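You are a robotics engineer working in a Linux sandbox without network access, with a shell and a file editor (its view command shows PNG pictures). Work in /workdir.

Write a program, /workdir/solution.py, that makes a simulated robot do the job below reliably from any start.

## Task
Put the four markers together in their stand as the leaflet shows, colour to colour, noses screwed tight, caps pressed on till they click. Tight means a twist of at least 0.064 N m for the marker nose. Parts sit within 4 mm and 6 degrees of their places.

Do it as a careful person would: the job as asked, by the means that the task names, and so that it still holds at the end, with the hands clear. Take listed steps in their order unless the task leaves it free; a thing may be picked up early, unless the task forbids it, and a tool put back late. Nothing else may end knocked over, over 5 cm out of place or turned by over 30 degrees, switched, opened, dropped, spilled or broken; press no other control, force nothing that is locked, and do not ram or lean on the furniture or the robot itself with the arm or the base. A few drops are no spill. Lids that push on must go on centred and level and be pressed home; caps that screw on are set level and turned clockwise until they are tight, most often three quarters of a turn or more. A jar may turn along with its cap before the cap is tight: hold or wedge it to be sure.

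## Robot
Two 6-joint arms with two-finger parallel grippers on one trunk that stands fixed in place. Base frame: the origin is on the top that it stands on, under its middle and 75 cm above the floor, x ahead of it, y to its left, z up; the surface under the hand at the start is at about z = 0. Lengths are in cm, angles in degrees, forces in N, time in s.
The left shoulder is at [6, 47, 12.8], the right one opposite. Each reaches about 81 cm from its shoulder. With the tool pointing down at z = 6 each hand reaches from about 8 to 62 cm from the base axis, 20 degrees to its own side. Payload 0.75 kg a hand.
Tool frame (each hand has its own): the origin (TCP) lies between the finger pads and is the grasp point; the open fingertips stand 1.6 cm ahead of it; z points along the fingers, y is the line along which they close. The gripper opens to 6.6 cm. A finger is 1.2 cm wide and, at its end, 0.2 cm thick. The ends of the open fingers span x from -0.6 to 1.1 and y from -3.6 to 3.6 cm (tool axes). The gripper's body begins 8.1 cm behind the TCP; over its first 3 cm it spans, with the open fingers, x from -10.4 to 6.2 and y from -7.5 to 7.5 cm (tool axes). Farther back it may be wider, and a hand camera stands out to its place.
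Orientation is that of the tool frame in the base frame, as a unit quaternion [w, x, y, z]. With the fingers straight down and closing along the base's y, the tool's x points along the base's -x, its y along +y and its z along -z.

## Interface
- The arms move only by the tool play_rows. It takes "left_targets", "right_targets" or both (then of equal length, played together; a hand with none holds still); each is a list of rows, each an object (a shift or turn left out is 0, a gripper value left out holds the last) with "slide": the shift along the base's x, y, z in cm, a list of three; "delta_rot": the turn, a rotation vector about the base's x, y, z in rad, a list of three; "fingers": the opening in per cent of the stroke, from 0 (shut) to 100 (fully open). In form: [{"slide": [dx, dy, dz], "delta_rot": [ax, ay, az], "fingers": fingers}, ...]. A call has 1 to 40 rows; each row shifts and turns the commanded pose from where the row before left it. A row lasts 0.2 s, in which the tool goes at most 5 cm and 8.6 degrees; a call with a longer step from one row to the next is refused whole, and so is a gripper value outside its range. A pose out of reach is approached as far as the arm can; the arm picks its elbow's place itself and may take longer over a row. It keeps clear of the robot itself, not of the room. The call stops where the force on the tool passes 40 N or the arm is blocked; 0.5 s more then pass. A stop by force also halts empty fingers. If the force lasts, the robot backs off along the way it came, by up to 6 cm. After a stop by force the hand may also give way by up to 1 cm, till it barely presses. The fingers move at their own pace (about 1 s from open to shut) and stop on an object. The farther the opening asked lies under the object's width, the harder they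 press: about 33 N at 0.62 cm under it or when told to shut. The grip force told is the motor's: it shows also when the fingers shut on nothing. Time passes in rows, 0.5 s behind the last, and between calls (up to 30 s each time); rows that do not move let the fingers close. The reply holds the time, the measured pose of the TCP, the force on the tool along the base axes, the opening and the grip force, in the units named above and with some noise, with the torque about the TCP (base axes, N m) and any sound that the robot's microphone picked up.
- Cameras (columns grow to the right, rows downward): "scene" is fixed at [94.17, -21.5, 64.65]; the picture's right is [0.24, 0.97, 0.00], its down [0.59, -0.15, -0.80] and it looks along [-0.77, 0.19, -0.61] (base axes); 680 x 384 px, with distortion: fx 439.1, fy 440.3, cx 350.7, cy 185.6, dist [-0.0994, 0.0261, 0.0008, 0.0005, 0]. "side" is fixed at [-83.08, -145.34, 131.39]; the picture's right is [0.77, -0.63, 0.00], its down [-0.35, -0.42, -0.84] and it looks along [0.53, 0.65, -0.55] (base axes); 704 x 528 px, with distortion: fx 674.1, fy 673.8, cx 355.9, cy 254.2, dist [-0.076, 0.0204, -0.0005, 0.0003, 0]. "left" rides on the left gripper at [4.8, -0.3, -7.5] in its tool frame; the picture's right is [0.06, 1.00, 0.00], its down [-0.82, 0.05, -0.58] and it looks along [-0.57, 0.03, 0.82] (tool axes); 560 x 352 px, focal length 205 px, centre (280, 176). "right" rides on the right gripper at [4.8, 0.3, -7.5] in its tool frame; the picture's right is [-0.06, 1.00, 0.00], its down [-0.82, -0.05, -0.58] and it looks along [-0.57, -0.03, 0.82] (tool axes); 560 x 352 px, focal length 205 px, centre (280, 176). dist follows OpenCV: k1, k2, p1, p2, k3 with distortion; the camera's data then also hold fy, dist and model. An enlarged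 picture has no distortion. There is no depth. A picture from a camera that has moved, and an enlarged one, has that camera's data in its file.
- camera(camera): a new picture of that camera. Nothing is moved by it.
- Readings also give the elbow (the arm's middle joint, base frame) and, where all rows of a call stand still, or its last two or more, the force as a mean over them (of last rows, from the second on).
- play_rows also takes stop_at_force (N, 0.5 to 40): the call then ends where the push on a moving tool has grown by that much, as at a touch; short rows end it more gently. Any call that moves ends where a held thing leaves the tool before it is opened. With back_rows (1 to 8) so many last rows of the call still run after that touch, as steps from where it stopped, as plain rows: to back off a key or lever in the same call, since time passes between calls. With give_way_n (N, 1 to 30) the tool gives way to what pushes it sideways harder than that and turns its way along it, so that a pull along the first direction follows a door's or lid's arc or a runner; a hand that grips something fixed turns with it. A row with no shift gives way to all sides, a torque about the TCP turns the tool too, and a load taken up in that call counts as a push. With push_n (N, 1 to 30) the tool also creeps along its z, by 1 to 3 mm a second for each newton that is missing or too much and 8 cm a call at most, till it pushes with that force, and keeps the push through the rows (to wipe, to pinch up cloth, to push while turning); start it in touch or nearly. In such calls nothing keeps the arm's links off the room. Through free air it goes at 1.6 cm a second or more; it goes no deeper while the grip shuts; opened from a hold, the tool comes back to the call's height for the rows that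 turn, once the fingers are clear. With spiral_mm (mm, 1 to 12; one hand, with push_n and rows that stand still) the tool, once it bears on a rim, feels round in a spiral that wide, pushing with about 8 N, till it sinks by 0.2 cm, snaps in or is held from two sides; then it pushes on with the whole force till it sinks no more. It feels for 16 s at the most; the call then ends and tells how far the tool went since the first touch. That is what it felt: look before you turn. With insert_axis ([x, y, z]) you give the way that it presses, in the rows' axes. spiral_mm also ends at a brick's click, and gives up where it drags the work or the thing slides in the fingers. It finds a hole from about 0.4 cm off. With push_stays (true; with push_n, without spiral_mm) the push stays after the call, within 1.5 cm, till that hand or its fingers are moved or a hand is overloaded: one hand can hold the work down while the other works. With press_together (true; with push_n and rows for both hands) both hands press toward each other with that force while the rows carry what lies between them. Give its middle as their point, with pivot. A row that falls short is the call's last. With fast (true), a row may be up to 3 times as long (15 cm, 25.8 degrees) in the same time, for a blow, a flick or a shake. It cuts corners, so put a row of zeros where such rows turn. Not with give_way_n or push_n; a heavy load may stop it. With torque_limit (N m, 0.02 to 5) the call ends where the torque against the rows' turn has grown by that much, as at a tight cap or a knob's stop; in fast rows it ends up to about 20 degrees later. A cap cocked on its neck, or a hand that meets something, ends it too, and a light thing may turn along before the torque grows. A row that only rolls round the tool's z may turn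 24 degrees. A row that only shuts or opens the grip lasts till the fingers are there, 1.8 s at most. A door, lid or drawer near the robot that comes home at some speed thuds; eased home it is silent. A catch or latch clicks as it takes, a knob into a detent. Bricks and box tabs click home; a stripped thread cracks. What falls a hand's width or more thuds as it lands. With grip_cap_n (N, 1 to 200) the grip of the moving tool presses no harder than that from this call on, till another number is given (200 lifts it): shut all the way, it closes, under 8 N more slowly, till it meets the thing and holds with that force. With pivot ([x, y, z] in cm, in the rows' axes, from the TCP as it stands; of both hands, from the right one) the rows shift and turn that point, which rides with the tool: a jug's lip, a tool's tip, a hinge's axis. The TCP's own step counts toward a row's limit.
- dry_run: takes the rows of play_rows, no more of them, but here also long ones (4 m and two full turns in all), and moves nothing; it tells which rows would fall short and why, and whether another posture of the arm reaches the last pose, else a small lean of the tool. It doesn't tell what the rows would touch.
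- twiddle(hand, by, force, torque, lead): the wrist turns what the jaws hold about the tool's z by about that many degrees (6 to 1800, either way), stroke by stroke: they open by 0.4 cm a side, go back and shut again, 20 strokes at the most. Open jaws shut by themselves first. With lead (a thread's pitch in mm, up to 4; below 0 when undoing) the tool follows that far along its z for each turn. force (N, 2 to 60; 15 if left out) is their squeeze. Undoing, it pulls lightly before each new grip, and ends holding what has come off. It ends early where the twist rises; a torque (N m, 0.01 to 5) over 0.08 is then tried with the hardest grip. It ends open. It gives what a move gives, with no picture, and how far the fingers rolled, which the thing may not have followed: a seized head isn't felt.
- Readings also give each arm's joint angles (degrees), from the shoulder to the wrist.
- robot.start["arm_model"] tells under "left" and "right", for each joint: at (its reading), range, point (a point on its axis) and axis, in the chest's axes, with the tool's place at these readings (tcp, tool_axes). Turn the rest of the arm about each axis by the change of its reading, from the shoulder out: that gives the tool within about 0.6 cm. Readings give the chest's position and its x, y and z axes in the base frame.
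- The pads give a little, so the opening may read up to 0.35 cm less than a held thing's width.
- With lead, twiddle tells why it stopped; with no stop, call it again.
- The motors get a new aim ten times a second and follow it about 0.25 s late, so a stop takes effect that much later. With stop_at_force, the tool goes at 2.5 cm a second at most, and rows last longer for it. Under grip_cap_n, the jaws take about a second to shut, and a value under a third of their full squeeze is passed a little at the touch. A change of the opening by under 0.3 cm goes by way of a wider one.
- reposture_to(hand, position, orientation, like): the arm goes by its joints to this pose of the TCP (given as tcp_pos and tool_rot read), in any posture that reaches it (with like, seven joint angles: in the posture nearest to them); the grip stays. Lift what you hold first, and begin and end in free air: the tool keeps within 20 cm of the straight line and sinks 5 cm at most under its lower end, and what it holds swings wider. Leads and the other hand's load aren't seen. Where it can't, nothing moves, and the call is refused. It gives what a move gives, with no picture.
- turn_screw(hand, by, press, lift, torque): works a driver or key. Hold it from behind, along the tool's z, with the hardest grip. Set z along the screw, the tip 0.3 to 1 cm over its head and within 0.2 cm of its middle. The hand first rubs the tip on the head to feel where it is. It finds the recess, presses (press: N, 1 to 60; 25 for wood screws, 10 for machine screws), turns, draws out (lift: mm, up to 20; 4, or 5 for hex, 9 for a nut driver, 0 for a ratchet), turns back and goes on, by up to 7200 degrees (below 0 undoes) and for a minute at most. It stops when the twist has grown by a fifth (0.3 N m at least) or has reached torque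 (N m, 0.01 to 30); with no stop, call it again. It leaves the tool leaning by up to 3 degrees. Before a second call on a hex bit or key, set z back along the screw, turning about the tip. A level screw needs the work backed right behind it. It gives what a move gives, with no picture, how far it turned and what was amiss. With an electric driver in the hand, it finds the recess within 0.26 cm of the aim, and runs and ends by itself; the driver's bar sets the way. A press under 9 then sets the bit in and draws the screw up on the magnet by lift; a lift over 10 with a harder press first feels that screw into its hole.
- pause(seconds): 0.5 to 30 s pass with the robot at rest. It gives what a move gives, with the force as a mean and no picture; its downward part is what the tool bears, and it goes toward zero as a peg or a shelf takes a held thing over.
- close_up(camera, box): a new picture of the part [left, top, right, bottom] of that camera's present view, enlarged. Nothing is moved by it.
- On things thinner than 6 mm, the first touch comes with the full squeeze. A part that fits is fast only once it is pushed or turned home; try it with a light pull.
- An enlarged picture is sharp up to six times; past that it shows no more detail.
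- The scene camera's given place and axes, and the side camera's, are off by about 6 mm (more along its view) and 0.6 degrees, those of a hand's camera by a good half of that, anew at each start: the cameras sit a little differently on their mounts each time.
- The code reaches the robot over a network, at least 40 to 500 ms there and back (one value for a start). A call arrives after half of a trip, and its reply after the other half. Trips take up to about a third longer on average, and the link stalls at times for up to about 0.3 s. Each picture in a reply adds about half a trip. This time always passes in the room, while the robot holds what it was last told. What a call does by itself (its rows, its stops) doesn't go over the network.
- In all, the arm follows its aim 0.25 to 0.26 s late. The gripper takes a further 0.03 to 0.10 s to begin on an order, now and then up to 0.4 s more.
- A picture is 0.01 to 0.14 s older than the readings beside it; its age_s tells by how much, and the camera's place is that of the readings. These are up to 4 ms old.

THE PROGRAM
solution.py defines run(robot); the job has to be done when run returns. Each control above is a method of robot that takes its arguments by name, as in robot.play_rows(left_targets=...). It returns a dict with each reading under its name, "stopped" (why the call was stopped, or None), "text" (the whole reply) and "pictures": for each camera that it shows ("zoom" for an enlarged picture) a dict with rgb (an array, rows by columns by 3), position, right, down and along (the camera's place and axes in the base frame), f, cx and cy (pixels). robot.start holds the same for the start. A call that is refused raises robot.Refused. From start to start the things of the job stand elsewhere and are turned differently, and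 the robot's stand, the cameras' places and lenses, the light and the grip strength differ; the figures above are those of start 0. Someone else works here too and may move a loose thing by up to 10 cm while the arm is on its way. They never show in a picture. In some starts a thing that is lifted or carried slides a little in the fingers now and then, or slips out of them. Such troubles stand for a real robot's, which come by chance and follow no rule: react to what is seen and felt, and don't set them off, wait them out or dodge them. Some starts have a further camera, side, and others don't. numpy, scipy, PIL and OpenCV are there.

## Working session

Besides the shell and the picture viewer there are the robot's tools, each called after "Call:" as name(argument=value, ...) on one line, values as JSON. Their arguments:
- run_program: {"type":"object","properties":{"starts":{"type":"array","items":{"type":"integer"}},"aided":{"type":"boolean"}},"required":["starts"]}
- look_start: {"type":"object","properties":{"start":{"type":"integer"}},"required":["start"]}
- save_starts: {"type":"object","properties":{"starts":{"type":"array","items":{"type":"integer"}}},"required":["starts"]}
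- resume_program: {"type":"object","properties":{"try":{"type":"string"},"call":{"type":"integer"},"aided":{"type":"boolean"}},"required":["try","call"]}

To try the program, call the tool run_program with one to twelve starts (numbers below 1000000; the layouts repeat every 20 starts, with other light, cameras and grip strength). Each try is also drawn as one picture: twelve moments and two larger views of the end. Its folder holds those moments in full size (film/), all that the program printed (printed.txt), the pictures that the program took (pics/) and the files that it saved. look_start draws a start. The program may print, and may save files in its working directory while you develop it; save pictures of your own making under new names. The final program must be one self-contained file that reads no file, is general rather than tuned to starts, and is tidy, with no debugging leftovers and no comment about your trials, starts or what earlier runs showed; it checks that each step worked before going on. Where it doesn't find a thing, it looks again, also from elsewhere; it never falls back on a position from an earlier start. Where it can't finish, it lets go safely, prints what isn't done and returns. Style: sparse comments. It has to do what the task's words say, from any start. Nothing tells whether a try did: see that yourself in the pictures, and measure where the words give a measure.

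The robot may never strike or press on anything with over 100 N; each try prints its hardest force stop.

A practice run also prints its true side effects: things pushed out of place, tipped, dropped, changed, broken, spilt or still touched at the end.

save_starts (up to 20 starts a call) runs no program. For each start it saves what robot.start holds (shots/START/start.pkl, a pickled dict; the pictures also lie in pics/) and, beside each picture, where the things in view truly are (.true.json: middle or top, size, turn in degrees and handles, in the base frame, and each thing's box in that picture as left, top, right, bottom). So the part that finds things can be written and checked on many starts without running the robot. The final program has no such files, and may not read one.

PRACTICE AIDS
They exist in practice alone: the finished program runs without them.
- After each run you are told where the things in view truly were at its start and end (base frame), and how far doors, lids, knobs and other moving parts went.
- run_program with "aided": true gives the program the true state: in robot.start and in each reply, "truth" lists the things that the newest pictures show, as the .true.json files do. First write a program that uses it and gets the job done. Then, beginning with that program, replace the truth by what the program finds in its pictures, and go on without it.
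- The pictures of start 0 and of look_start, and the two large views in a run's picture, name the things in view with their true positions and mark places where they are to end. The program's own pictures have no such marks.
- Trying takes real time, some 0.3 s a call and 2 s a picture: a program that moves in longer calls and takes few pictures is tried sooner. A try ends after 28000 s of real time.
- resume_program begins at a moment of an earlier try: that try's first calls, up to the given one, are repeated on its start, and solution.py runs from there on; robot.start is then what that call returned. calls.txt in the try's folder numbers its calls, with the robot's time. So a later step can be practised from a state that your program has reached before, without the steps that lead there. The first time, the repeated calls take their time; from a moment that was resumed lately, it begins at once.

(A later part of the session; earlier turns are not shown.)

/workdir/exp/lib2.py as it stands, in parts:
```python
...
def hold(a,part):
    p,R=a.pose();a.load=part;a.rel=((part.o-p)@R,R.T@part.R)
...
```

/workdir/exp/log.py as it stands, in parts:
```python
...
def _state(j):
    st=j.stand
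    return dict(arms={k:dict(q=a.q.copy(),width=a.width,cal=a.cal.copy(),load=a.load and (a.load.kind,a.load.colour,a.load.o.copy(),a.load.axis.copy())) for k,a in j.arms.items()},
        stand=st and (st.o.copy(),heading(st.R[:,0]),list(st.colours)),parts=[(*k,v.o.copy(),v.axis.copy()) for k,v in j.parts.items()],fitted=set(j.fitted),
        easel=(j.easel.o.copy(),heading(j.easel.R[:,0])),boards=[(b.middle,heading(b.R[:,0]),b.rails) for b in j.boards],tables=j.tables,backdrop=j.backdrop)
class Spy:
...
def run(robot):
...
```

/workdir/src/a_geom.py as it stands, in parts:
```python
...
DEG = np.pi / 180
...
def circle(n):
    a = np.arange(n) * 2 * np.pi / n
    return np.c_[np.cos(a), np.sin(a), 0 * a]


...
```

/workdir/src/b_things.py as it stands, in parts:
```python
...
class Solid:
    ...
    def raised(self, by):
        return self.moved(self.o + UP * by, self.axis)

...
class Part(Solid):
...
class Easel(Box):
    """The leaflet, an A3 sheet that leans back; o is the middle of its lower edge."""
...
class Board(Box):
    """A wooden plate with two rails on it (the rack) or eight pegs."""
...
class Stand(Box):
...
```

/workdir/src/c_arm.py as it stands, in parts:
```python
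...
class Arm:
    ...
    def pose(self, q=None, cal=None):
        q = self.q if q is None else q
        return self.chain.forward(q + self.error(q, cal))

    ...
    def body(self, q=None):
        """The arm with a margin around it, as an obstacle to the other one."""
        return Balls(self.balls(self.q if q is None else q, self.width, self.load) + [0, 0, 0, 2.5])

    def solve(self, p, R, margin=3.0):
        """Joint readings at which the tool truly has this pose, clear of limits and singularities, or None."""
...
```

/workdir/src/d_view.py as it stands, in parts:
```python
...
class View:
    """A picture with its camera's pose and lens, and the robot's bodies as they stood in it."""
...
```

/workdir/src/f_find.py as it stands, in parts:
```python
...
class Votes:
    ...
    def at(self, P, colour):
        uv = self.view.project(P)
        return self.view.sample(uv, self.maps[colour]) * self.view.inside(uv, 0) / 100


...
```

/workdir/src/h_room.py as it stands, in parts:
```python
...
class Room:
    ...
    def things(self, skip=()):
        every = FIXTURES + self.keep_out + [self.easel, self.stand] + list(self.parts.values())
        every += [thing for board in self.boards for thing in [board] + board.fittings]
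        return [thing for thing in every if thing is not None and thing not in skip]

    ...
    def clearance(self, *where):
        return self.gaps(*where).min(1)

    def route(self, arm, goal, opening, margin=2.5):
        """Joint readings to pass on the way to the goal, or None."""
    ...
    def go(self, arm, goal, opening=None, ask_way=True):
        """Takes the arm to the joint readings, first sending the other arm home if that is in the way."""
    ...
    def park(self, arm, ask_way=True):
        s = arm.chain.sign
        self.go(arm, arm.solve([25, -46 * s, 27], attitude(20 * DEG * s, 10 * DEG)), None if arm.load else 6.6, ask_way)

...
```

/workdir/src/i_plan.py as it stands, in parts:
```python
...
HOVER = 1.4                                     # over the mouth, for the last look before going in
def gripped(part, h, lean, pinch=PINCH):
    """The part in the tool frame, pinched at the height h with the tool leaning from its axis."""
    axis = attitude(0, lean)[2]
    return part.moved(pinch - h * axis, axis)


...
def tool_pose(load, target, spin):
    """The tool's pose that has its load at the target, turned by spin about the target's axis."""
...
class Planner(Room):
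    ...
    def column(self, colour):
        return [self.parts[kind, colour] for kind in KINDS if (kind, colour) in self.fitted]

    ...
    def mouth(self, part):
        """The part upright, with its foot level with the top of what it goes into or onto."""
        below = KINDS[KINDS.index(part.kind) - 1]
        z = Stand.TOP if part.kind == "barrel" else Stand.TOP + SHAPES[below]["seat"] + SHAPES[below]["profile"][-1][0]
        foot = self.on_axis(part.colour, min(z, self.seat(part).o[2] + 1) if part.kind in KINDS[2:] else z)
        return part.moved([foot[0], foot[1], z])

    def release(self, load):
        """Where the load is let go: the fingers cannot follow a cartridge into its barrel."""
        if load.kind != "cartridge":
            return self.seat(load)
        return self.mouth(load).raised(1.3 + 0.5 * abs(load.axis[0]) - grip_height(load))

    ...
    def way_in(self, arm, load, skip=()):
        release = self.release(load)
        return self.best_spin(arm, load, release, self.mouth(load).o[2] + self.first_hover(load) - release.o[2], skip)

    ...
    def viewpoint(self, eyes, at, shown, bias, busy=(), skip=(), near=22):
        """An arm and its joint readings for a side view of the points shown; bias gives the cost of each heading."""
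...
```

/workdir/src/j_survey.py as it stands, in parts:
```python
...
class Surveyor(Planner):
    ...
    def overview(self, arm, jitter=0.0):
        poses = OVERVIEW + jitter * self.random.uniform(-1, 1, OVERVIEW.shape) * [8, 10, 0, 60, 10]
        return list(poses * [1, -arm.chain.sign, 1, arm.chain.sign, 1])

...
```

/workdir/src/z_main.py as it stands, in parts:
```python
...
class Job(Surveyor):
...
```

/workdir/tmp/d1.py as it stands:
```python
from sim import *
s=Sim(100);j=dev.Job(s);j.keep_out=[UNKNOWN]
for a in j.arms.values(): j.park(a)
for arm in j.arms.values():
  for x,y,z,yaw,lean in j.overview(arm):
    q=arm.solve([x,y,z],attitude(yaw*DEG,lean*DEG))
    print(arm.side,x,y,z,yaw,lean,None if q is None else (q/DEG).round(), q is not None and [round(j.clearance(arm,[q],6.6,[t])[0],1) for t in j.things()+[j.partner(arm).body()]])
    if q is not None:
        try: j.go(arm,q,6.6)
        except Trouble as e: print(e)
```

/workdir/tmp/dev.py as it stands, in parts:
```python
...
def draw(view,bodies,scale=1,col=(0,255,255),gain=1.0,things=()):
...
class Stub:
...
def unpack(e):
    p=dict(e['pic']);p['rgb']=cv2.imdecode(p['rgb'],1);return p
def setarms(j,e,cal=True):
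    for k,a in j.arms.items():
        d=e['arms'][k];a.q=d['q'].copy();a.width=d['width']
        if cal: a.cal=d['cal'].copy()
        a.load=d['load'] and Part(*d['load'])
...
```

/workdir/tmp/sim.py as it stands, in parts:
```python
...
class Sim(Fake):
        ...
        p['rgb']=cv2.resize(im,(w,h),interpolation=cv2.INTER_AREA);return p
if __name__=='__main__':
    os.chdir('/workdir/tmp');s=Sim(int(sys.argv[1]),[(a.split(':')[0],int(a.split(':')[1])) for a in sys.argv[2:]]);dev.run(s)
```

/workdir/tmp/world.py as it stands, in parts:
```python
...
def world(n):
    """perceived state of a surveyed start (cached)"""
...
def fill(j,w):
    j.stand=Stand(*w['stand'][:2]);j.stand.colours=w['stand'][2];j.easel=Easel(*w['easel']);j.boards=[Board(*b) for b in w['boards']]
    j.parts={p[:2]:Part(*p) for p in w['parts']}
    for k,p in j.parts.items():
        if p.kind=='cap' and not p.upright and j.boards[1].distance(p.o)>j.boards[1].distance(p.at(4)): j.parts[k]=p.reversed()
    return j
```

```bash
cd /workdir && sed -i 's/return list(poses \* \[1, -arm.chain.sign, 1, arm.chain.sign, 1\])/return list(poses * [1, arm.chain.sign, 1, arm.chain.sign, 1])/' src/j_survey.py && timeout 100 python3 tmp/d1.py;  timeout 560 python3 tmp/sim.py 100; head -c 5000 tmp/notes.txt
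```

```text
left 25.0 44.0 27.0 -5.0 10.0 [ 10. -37. 115.  -1.  92.   5.] [np.float64(22.0), np.float64(22.0), np.float64(22.0), np.float64(8.0), np.float64(13.2), np.float64(22.0), np.float64(22.0)]
left 30.0 40.0 25.0 -75.0 15.0 [  5. -25. 111.  14.  88. -70.] [np.float64(23.2), np.float64(23.2), np.float64(23.2), np.float64(9.2), np.float64(11.2), np.float64(20.7), np.float64(23.2)]
left 40.0 24.0 26.0 -10.0 15.0 [37.  1. 84. -7. 82. 28.] [np.float64(23.2), np.float64(23.2), np.float64(23.2), np.float64(9.2), np.float64(11.3), np.float64(14.7), np.float64(23.2)]
left 28.0 27.0 26.0 5.0 10.0 [ 48. -16. 101.  -8.  88.  52.] [np.float64(23.5), np.float64(23.5), np.float64(23.5), np.float64(9.5), np.float64(12.2), np.float64(23.5), np.float64(23.5)]
left 17.0 22.0 27.0 -10.0 10.0 [ 73. -19. 102.  -9.  92.  62.] [np.float64(23.4), np.float64(23.4), np.float64(23.4), np.float64(9.4), np.float64(12.6), np.float64(23.4), np.float64(23.4)]
left 22.0 24.0 26.0 -145.0 0.0 [ 55. -15. 100.   0.  95. -90.] [np.float64(23.6), np.float64(23.6), np.float64(23.6), np.float64(9.6), np.float64(12.3), np.float64(23.6), np.float64(23.6)]
right 25.0 -44.0 27.0 5.0 10.0 [ 10. -37. 115.  -1.  92.   5.] [np.float64(22.0), np.float64(22.0), np.float64(8.0), np.float64(22.0), np.float64(13.2), np.float64(22.0), np.float64(22.0)]
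right 30.0 -40.0 25.0 75.0 15.0 [  5. -25. 111.  14.  88. -70.] [np.float64(23.2), np.float64(23.2), np.float64(9.2), np.float64(23.2), np.float64(11.2), np.float64(20.7), np.float64(23.2)]
right 40.0 -24.0 26.0 10.0 15.0 [37.  1. 84. -7. 82. 28.] [np.float64(23.2), np.float64(23.2), np.float64(9.2), np.float64(23.2), np.float64(11.3), np.float64(14.7), np.float64(23.2)]
right 28.0 -27.0 26.0 -5.0 10.0 [ 48. -16. 101.  -8.  88.  52.] [np.float64(23.5), np.float64(23.5), np.float64(9.5), np.float64(23.5), np.float64(12.2), np.float64(23.5), np.float64(23.5)]
right 17.0 -22.0 27.0 10.0 10.0 [ 73. -19. 102.  -9.  92.  62.] [np.float64(23.4), np.float64(23.4), np.float64(9.4), np.float64(23.4), np.float64(12.6), np.float64(23.4), np.float64(23.4)]
right 22.0 -24.0 26.0 145.0 0.0 [ 55. -15. 100.   0.  95. -90.] [np.float64(23.6), np.float64(23.6), np.float64(9.6), np.float64(23.6), np.float64(12.3), np.float64(23.6), np.float64(23.6)]
green barrel: no free way for the right arm
green barrel: no free way for the right arm
green barrel: no free way for the right arm
   SIM left green barrel [14.02  0.23 -0.  ] [ 0.   -0.03  1.  ]
   SIM fitted blue barrel [ 0.17  0.12 -0.03]
red barrel: no free way for the right arm
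   SIM fitted red barrel [0.11 0.12 0.  ]
black barrel: no free way for the right arm
   SIM fitted black barrel [0.09 0.15 0.  ]
green barrel: the green barrel is not where it was
   SIM fitted green barrel [ 0.12 -0.13 -0.01]
   SIM fitted green cartridge [0.15 0.19 0.06]
blue cartridge: the blue cartridge is not in the fingers as it should be
   SIM fitted blue cartridge [0.26 0.25 0.  ]
   SIM fitted red cartridge [0.1  0.21 0.22]
   SIM fitted black cartridge [0.06 0.18 1.46]
green nose: the green nose is not in the fingers as it should be
   SIM fitted green nose [ 0.02 -0.31  0.65]
   SIM fitted blue nose [ 0.06 -0.29  0.65]
blue nose: the fingers did not get around the blue nose
blue nose: the fingers did not get around the blue nose
   SIM fitted red nose [0.01 0.3  0.65]
   SIM fitted black nose [ 0.23 -0.18  0.65]
blue nose: the fingers did not get around the blue nose
blue nose: the fingers did not get around the blue nose
blue nose: the fingers did not get around the blue nose
green cap: the fingers did not get around the green cap
green cap: the fingers did not get around the green cap
   SIM fitted red cap [ 0.21 -0.04 -0.  ]
black cap: the fingers did not get around the black cap
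black cap: the fingers did not get around the black cap
green cap: the fingers did not get around the green cap
green cap: the fingers did not get around the green cap
black cap: the fingers did not get around the black cap
black cap: the fingers did not get around the black cap
green cap: the fingers did not get around the green cap
black cap: the fingers did not get around the black cap
not done: blue nose, green cap, blue cap, black cap
clock 2418 cpu 534 real 452 pics 404
  57.4 #41 p18 calibration [1.5 3.6 1.8 3.3 3.2 3.3 4.5 3.6 9.9 2.7 2.9 1.8 3.6 2.5] [27.32  3.2   3.7 ]
  57.4 #42 p19 stand [27.32  3.2   3.7 ] -93.46265743946573 0.9618044122489299
  57.4 #42 p19 stock [52.42  3.98  0.7 ] [array([32.8, 25.6,  0. ]), array([ 33.6, -20.8,   0. ])] [] [('green cap', [47.7, -19.2, 1.2])]
  57.4 #42 p19 pick green barrel [30.2  29.1   5.55] left lean 15 spin 330
  59.6 #44 p20  sight green barrel [ 0.07  0.18 -0.03] [-0.01  0.01  1.  ] share 0.85 agree 1.00
  67.8 #48 p20  at grip [ 0.05  0.   -0.03]
  70.2 #50 p20 insert green barrel [27.32 -6.72  3.7 ] spin 285
  74.0 #51 p20 TROUBLE no free way for the right arm
 103.6 #71 p27 stand [27.34  3.17  3.7 ] -93.38529695191107 0.8950617283950617
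 103.6 #71 p27 stock [52.32  3.93  0.7 ] [array([33.2, 25.6,  0. ]), array([ 33.6, -20.8,   0. ])] [] [('green cap', [47.7, -19.2, 1.2])]
 103.6 #71 p27 insert green barrel [27.35 -6.75  3.7 ] spin 285
 108.0 #72 p27 TROUBLE no free way for the right arm
 137.6 #92 p34 stand [27.35  3.17  3.7 ] -93.28623771717984 0.9115853658536586
 137.6 #92 p34 stock [52.35  3.91  0.7 ] [array([33.2, 25.6,  0. ]), array([ 33.6, -20.8,   0. ])] [] [('green cap', [47.7, -19.2, 1.2])]
 137.6 #92 p34 insert green barrel [27.38 -6.75  3.7 ] spin 285
 142.0 #93 p34 TROUBLE no free way for the right arm
 144.4 #95 p34 put down green barrel [14.    0.    4.75] [0. 0. 1.]
 155.6 #99 p34   sink short 0.57 force False [0, 0, 0]
 204.2 #132 p47 stand [27.33  3.2   3.7 ] -93.41663700766269 0.9311010946555055
 204.2 #132 p47 stock [52.44  3.99  0.7 ] [array([32.8, 25.6,  0. ]), array([ 33.6, -20.8,   0. ])] [] [('green cap', [47.8, -19.2, 1.2])]
 204.2 #132 p47 pick blue barrel [41.8  29.4   5.55] left lean 0 spin 210
 208.6 #134 p48  sight blue barrel [ 0.07 -0.2   0.  ] [-0.  0.  1.] share 0.85 agree 1.00
 214.2 #137 p48  at grip [-0.02 -0.04 -0.01]
 216.6 #139 p48 insert blue barrel [27.73 -0.13  3.7 ] spin 210
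 227.2 #144 p50   stand [0.95] [421] [ 0.12 -0.01  0.  ]
 227.2 #144 p50   align [0.93 0.94] agree 1.00 slid [-0.03  0.02  0.08] tilt [ 0.   -0.02] miss [-0.19  0.01  2.88] tool [ 0.06  0.09 -0.05]
 231.0 #148 p52   stand [0.95] [402] [-0.01 -0.   -0.  ]
 231.0 #148 p52   align [0.97 0.95] agree 1.00 slid [-0. -0. -0.] tilt [0.05 0.02] miss [ 0.01 -0.01  1.4 ] tool [ 0.06  0.08 -0.05]
 234.0 #151 p52    over [-1.68 -0.78 -3.5 ]
 237.6 #154 p52    over [ 1.71  0.81 -3.  ]
 241.2 #157 p52    over [-1.78 -0.78 -3.  ]
 244.8 #160 p52    over [ 1.71  0.81 -3.  ]
 248.4 #163 p52    over [-1.78 -0.78 -3.  ]
 252.0 #166 p52    over [ 1.71  0.81 -3.  ]
 254.2 #167 p52    enter [0.51 0.31 5.39] None [0, 0, 0]
 256.4 #168 p52   sink short 0.00 None False [0, 0, 0]
 259.0 #171 p53   stand [0.92] [262] [ 0.02  0.09 -0.  ]
 259.0 #171 p53  inspect blue barrel [ 0.01 -0.01 -0.  ] [-0.03 -0.31] share 0.94 agree 1.00
 259.0 #171 p53 pick red barrel [24.4  29.4   5.55] left lean 0 spin 225
 261.6 #173 p54  sight red barrel [ 0.1  -0.07 -0.03] [0.   0.01 1.  ] share 0.80 agree 1.00
 267.2 #176 p54  at grip [ 0.   -0.05 -0.02]
 269.6 #178 p54 insert red barrel [28.25  6.53  3.7 ] spin 285
 273.0 #179 p54 TROUBLE no free way for the right arm
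 306.6 #200 p61 stand [27.35  3.17  3.7 ] -93.25242881768511 0.9083469721767594
 306.6 #200 p61 stock [52.35  3.91  0.7 ] [array([32.8, 25.6,  0. ]), array([ 33.6, -20.8,   0. ])] [] [('green cap', [47.7, -19.2, 1.2])]
 306.6 #200 p61 insert red barrel [28.13  6.43  3.7 ] spin 285
 318.2 #205 p63   stand [1.] [322] [ 0.01 -0.04 -0.  ]
 318.2 #205 p63   align [0.94 1.  ] agree 1.00 slid [-0.01  0.03  0.2 ] tilt [0.2  0.18] miss [-0.3   0.37  8.3 ] tool [ 0.03 -0.01  0.  ]
 322.4 #209 p65   stand [1.] [289] [ 0.02  0.01 -0.  ]
 322.4 #209 p65   align [0.93 1.  ] agree 1.00 slid [0.   0.   0.02] tilt [ 0.1  -0.04] miss [-0.01 -0.01  1.38] tool [ 0.04  0.   -0.  ]
 325.4 #212 p65    over [-1.47 -0.83 -3.29]
 329.0 #215 p65    over [ 1.51  0.85 -2.99]
 332.6 #218 p65    over [-1.47 -0.83 -2.99]
 336.2 #221 p65    over [ 1.51  0.85 -2.99]
 339.8 #224 p65    over [-1.47 -0.83 -2.99]
 343.4 #227 p65    over [ 1.51  0.85 -2.99]
 345.6 #228 p65    enter [0.51 0.36 5.38] None [0, 0, 0]
 348.8 #229 p65   sink short 0.05 force False [0, 0, 0]
 351.4 #232 p66   stand [1.] [209] [ 0.02  0.02 -0.  ]
 351.4 #232 p66  inspect red barrel [-0.08 -0.02  0.1 ] [-0.43 -0.16] share 0.90 agree 1.00
 351.4 #232 p66 pick black barrel [36.3  29.1   5.55] left lean 0 spin 240
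 354.4 #234 p67  sight black barrel [-0.24  0.14 -0.01] [-0.  0.  1.] share 0.81 agree 1.00
 360.0 #237 p67  at grip [ 0.   -0.05 -0.01]
 362.4 #239 p67 insert black barrel [28.59 13.    3.7 ] spin 45
 368.2 #240 p67 TROUBLE no free way for the right arm
 402.2 #261 p74 stand [27.34  3.17  3.7 ] -93.27078400022671 0.9031719532554258
 402.2 #261 p74 stock [52.36  3.91  0.7 ] [array([32.8, 26. ,  0. ]), array([ 33.6, -20.8,   0. ])] [] [('green cap', [47.7, -19.2, 1.2])]
 402.2 #261 p74 insert black barrel [28.51 13.01  3.7 ] spin 45
 413.6 #267 p
```

```bash
cd /workdir && grep -n "TROUBLE" -B4 tmp/notes.txt | sed -n 30,130p | cut -c1-220
```

```text
84- 448.4 #295 p80  sight green barrel [-0.01 -0.03 -0.  ] [-0. -0.  1.] share 0.03 agree 1.00
85: 448.4 #295 p80 TROUBLE the green barrel is not where it was
--
128- 629.8 #420 p108   stand [1.] [331] [-0.1  -0.08  0.  ]
129- 629.8 #420 p108   align [0.96 1.   0.8 ] agree 1.00 slid [-0.06  0.02  0.17] tilt [-0.16  0.77] miss [-0.09  0.16  3.72] tool [-0.   -0.03 -0.09]
130- 631.6 #423 p110   stand [1.] [327] [0.01 0.01 0.  ]
131- 631.6 #423 p110   align [0.28 1.   0.8 ] agree 0.98 slid [-0.75 -0.05  0.11] tilt [-0.64  1.45] miss [ 0.34 -0.7   1.51] tool [-0.01  0.03 -0.08]
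132: 631.6 #423 p110 TROUBLE the blue cartridge is not in the fingers as it should be
--
188- 829.6 #556 p135  at grip [ 0.06 -0.01 -0.02]
189- 832.0 #558 p135 insert green nose [27.4  -6.78 11.7 ] spin 300
190- 844.8 #563 p137   stand [1.] [185] [-0.04 -0.19  0.  ]
191- 844.8 #563 p137   align [0.18 0.99 0.77 0.63] agree 1.00 slid [-0.78 -0.06  0.67] tilt [0.65 2.25] miss [ 0.25 -0.61  1.16] tool [ 0.02 -0.09  0.04]
192: 844.8 #563 p137 TROUBLE the green nose is not in the fingers as it should be
--
239-1063.8 #699 p157  inspect blue nose [-0.    0.02  0.68] [-0.13  0.13] share 0.83 agree 1.00
240-1063.8 #699 p157 screw blue nose left lean 0 84.66338689105018 -215.33661310894982
241-1071.8 #702 p158   stand [1.] [136] [-0.    0.22  0.  ]
242-1071.8 #702 p158  sight blue nose [ 0.01 -0.04  0.01] [-0.    0.01  1.  ] share 0.69 agree 1.00
243:1077.8 #705 p158 TROUBLE the fingers did not get around the blue nose
--
247-1131.4 #741 p172  inspect blue nose [-0.02 -0.05  0.62] [ 0.26 -0.25] share 0.83 agree 1.00
248-1131.4 #741 p172 screw blue nose left lean 0 84.88829642655202 -215.11170357344798
249-1138.6 #744 p173   stand [0.99] [141] [-0.03 -0.25  0.  ]
250-1138.6 #744 p173  sight blue nose [0.01 0.04 0.01] [0. 0. 1.] share 0.68 agree 1.00
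251:1144.6 #747 p173 TROUBLE the fingers did not get around the blue nose
--
315-1489.2 #954 p203  inspect blue nose [-0.02 -0.01  0.65] [-0.08  0.43] share 0.83 agree 1.00
316-1489.2 #954 p203 screw blue nose left lean 0 84.8057620213815 -215.1942379786185
317-1491.6 #956 p204   stand [0.97] [138] [-0.01 -0.15  0.  ]
318-1491.6 #956 p204  sight blue nose [ 0.02 -0.01  0.02] [0.   0.01 1.  ] share 0.71 agree 1.00
319:1499.4 #960 p204 TROUBLE the fingers did not get around the blue nose
--
323-1553.2 #996 p218  inspect blue nose [-0.02 -0.08  0.65] [ 0.11 -0.26] share 0.83 agree 1.00
324-1553.2 #996 p218 screw blue nose right lean 0 215.06855313057463 -84.93144686942539
325-1555.6 #998 p219   stand [1.] [150] [-0.09 -0.06  0.  ]
326-1555.6 #998 p219  sight blue nose [ 0.01 -0.01  0.02] [ 0.   -0.01  1.  ] share 0.70 agree 1.00
327:1561.6 #1001 p219 TROUBLE the fingers did not get around the blue nose
--
331-1615.4 #1037 p233  inspect blue nose [-0.02 -0.08  0.65] [ 0.09 -0.29] share 0.83 agree 1.00
332-1615.4 #1037 p233 screw blue nose right lean 0 215.06715719411912 -84.93284280588088
333-1617.8 #1039 p234   stand [0.99] [150] [-0.09 -0.06  0.  ]
334-1617.8 #1039 p234  sight blue nose [ 0.01 -0.    0.02] [ 0.   -0.01  1.  ] share 0.70 agree 1.00
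335:1623.8 #1042 p234 TROUBLE the fingers did not get around the blue nose
--
338-1677.8 #1078 p248  end [ 45.79 -18.83   1.18] 1.1561821699142456 0.7939427628973158
339-1684.6 #1080 p249  end [ 49.73 -19.57   1.18] 0.0 0.6975280624262924
340-1684.6 #1080 p249 pick green cap [ 47.76 -19.2    1.18] right lean 66 spin 15
341-1690.2 #1082 p250  sight green cap [ 0.11 -0.09 -0.01] [ 0.99 -0.15  0.  ] share 0.84 agree 1.00
342:1695.6 #1085 p250 TROUBLE the fingers did not get around the green cap
--
345-1748.4 #1121 p264  end [ 45.79 -18.83   1.18] 1.1561821699142456 0.7939427628972122
346-1755.2 #1123 p265  end [ 49.73 -19.57   1.18] 0.0 0.6975280624262945
347-1755.2 #1123 p265 pick green cap [ 47.76 -19.2    1.18] right lean 66 spin 15
348-1760.8 #1125 p266  sight green cap [ 0.11 -0.09 -0.01] [ 0.99 -0.15  0.  ] share 0.84 agree 1.00
349:1766.2 #1128 p266 TROUBLE the fingers did not get around the green cap
--
370-1874.8 #1201 p285   stand [1.] [220] [ 0.05 -0.   -0.  ]
371-1874.8 #1201 p285  inspect red cap [-0.02  0.    0.04] [-0.09  0.25] share 0.65 agree 1.00
372-1874.8 #1201 p285 pick black cap [17.66 -8.36  2.  ] left lean 15 spin 315
373-1881.4 #1204 p286  sight black cap [ 0.19 -0.16  0.01] [ 0.01 -0.    1.  ] share 0.79 agree 0.98
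374:1886.8 #1207 p286 TROUBLE the fingers did not get around the black cap
375-1938.6 #1241 p299 stand [27.32  3.2   3.7 ] -93.45012242178551 0.9383259911894273
376-1938.6 #1241 p299 stock [52.39  4.01  0.7 ] [array([32.8, 25.6,  0. ]), array([ 33.6, -20.8,   0. ])] [] [('green cap', [47.8, -19.2, 1.2])]
377-1938.6 #1241 p299 pick black cap [17.66 -8.36  2.  ] left lean 15 spin 315
378-1944.0 #1243 p300  sight black cap [ 0.19 -0.15  0.02] [0.01 0.   1.  ] share 0.79 agree 1.00
379:1951.2 #1247 p300 TROUBLE the fingers did not get around the black cap
--
382-2006.2 #1283 p314  end [ 45.79 -18.83   1.18] 1.1561821699142456 0.7939427628973207
383-2013.0 #1285 p315  end [ 49.73 -19.57   1.18] 0.0 0.6975280624263016
384-2013.0 #1285 p315 pick green cap [ 47.76 -19.2    1.18] right lean 66 spin 15
385-2018.6 #1287 p316  sight green cap [ 0.11 -0.09 -0.01] [ 0.99 -0.15  0.  ] share 0.84 agree 1.00
386:2024.0 #1290 p316 TROUBLE the fingers did not get around the green cap
--
389-2076.8 #1326 p330  end [ 45.79 -18.83   1.18] 1.1561821699142456 0.79394276289721
390-2083.6 #1328 p331  end [ 49.73 -19.57   1.18] 0.0 0.6975280624262751
391-2083.6 #1328 p331 pick green cap [ 47.76 -19.2    1.18] right lean 66 spin 15
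392-2089.2 #1330 p332  sight green cap [ 0.11 -0.09 -0.01] [ 0.99 -0.15  0.  ] share 0.84 agree 1.00
393:2094.6 #1333 p332 TROUBLE the fingers did not get around the green cap
394-2144.2 #1367 p345 stand [27.32  3.2   3.7 ] -93.42922414056866 0.9420916162489196
395-2144.2 #1367 p345 stock [52.38  4.01  0.7 ] [array([32.8, 25.6,  0. ]), array([ 33.6, -20.8,   0. ])] [] [('green cap', [47.8, -19.2, 1.2])]
396-2144.2 #1367 p345 pick black cap [17.66 -8.36  2.  ] left lean 15 spin 315
397-2149.6 #1369 p346  sight black cap [ 0.19 -0.15  0.02] [0.01 0.   1.  ] share 0.79 agree 1.00
398:2156.8 #1373 p346 TROUBLE the fingers did not get around the black cap
399-2209.6 #1407 p359 stand [27.32  3.2   3.7 ] -93.44834804903294 0.9334485738980121
400-2209.6 #1407 p359 stock [52.39  4.01  0.7 ] [array([32.8, 25.6,  0. ]), array([ 33.6, -20.8,   0. ])] [] [('green cap', [47.8, -19.2, 1.2])]
401-2209.6 #1407 p359 pick black cap [17.66 -8.36  2.  ] left lean 15 spin 315
402-2215.0 #1409 p360  sight black cap [ 0.19 -0.15  0.02] [0.01 0.   1.  ] share 0.79 agree 1.00
403:2222.2 #1413 p360 TROUBLE the fingers did not get around the black cap
--
406-2278.2 #1449 p374  end [ 45.79 -18.83   1.18] 1.1561821699142456 0.7939427628973206
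407-2285.0 #1451 p375  end [ 49.73 -19.57   1.18] 0.0 0.6975280624263003
408-2285.0 #1451 p375 pick green cap [ 47.76 -19.2    1.18] right lean 66 spin 15
409-2290.6 #1453 p376  sight green cap [ 0.11 -0.09 -0.01] [ 0.99 -0.15  0.  ] share 0.84 agree 1.00
410:2296.0 #1456 p376 TROUBLE the fingers did not get around the green cap
411-2345.8 #1490 p389 stand [27.32  3.2   3.7 ] -93.42911983713954 0.9412273120138289
412-2345.8 #1490 p389 stock [52.38  4.01  0.7 ] [array([32.8, 25.6,  0. ]), array([ 33.6, -20.8,   0. ])] [] [('green cap', [47.8, -19.2, 1.2])]
413-2345.8 #1490 p389 pick black cap [17.66 -8.36  2.  ] left lean 15 spin 315
414-2351.2 #1492 p390  sight black cap [ 0.19 -0.15  0.02] [0.01 0.   1.  ] share 0.79 agree 1.00
415:2358.4 #1496 p390 TROUBLE the fingers did not get around the black cap
```

```bash
cd /workdir && cat > tmp/d1.py <<'EOF'
from sim import *
s=Sim(100);j=fill(dev.Job(s),world(100))
for a in j.arms.values(): j.park(a)
arm=j.arms['left'];eye=j.arms['right']
p=j.parts.pop(('barrel','green'));arm.load=gripped(p,6.6,15*DEG);s.hold['left']=2.2
spin=j.way_in(arm,arm.load)[1];aim=j.mouth(arm.load);gap=3
busy = [arm.solve(*tool_pose(arm.load, at, spin), margin=1.0) for at in (aim.raised(gap), aim, j.release(arm.load))]
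shown = (aim.at(np.array([-1, 0.1, HOVER + 0.3]))[:, None] + 1.2 * circle(4)).reshape(-1, 3)
t=time.time();_, q = j.viewpoint([eye], aim.o, shown, lambda yaw: 4 * np.cos(yaw - spin) ** 2, busy, j.column(aim.colour) + [j.stand]);print(time.time()-t)
j.go(arm,busy[0]);print(q/DEG,eye.q/DEG,eye.pose(q))
T=j.things()+[arm.body()]
for x in np.linspace(eye.q,q,15):
    c=[j.clearance(eye,[x],6.6,[t])[0] for t in T];k=np.argmin(c);print(eye.pose(x)[0],round(c[k],1),type(T[k]).__name__,k)
t=time.time();print(j.route(eye,q,6.6),time.time()-t)
EOF
timeout 100 python3 tmp/d1.py
```

```text
0.3129110336303711
[ 95.2   -4.38 136.16 -73.88  49.86 117.68] [ -0.69 -38.2  115.71   3.56  92.78 -20.19] (array([ 17.66, -12.99,  11.43]), array([[-0.51, -0.5 ,  0.7 ],
       [-0.29,  0.87,  0.4 ],
       [-0.81, -0.  , -0.59]]))
[ 24.8  -45.99  26.87] 7.9 Solid 2
[ 26.   -45.53  25.37] 8.2 Solid 2
[ 27.22 -44.78  23.98] 8.5 Solid 2
[ 28.41 -43.68  22.72] 8.7 Solid 2
[ 29.52 -42.2   21.58] 8.9 Solid 2
[ 30.49 -40.32  20.55] 9.1 Solid 2
[ 31.23 -38.03  19.61] 8.7 Balls 26
[ 31.64 -35.34  18.73] 6.4 Balls 26
[ 31.6  -32.28  17.88] 4.1 Balls 26
[ 31.02 -28.95  17.02] 2.0 Balls 26
[ 29.79 -25.45  16.12] -0.9 Balls 26
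[ 27.85 -21.92  15.14] -2.3 Balls 26
[ 25.17 -18.54  14.05] -0.9 Balls 26
[ 21.75 -15.5   12.82] 1.4 Balls 26
[ 17.66 -12.99  11.43] 2.7 Balls 26
None 6.817339181900024
```

```bash
cd /workdir && cat tmp/mont.py; cat > tmp/lg.py <<'EOF'
from dev import *
def load(run):
    f='/workdir/tmp/log.pkl' if run=='tmp' else glob.glob('/workdir/runs/%03d_start%s/log.pkl'%(int(run.split(':')[0]),run.split(':')[1]))[0]
    return pickle.load(open(f,'rb'))
def state(start,e):
    j=Job(Stub(start));setarms(j,e)
    if e['stand']: j.stand=Stand(*e['stand'][:2]);j.stand.colours=e['stand'][2]
    j.parts={p[:2]:Part(*p) for p in e['parts']};j.fitted=set(e['fitted']);j.easel=Easel(*e['easel']);j.boards=[Board(*b) for b in e['boards']]
    j.tables=e['tables'];j.backdrop=e['backdrop'];return j
def view(j,e):
    old={k:(a.q,a.width,a.load,a.cal) for k,a in j.arms.items()};setarms(j,e);v=View(unpack(e),j.arms,e['cam'])
    for k,a in j.arms.items(): a.q,a.width,a.load,a.cal=old[k]
    return v
def show(start,log,i,scale=1,raw=False,gain=1.0):
    e=log[i];j=state(start,e);v=view(j,e);B=[]
    if 'fit' in e and not raw:
        v.C,v.R,parts,st=e['fit'];B=[Part(*p) for p in parts]+([Stand(*st)] if st else [])
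    im=draw(v,B,scale,gain=gain);cv2.putText(im,'%d %s'%(i,e['cam']),(4,16),0,.55,(0,128,255),2);return im
def tile(ims,cols=3,name='/workdir/tmp/m.png'):
    h=max(i.shape[0] for i in ims);w=max(i.shape[1] for i in ims);ims=[cv2.copyMakeBorder(i,0,h-i.shape[0],0,w-i.shape[1],0) for i in ims]
    cols=min(cols,len(ims));ims+=[0*ims[0]]*(-len(ims)%cols);cv2.imwrite(name,np.vstack([np.hstack(ims[k:k+cols]) for k in range(0,len(ims),cols)]))
if __name__=='__main__':
    a=sys.argv[1:];raw='raw' in a;sc=2 if 'x2' in a else 1;g=2. if 'g2' in a else 1.;a=[x for x in a if x not in('raw','x2','g2')];ims=[]
    for x in a:
        if ':' in x or x=='tmp': start,log=load(x)
        else: ims.append(show(start,log,int(x),sc,raw,g))
    tile(ims,3 if sc==1 else 2)
EOF
timeout 100 python3 tmp/lg.py tmp 80 109 110 136 137 135
```

```text
import sys,cv2,numpy as np
def mont(files,cols,scale=1.0,out='tmp/m.png',crop=None,labels=None):
    ims=[]
    for i,f in enumerate(files):
        im=cv2.imread(f) if isinstance(f,str) else f
        if crop: im=im[crop[1]:crop[3],crop[0]:crop[2]]
        if scale!=1: im=cv2.resize(im,None,fx=scale,fy=scale,interpolation=cv2.INTER_AREA if scale<1 else cv2.INTER_CUBIC)
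        im=im.copy()
        t=labels[i] if labels else (f[-28:] if isinstance(f,str) else str(i))
        cv2.putText(im,t,(4,14),0,0.45,(0,255,255),1)
        ims.append(im)
    h=max(i.shape[0] for i in ims);w=max(i.shape[1] for i in ims)
    rows=(len(ims)+cols-1)//cols
    M=np.zeros((rows*h,cols*w,3),np.uint8)
    for i,im in enumerate(ims): M[i//cols*h:i//cols*h+im.shape[0],i%cols*w:i%cols*w+im.shape[1]]=im
    cv2.imwrite(out,M)
```

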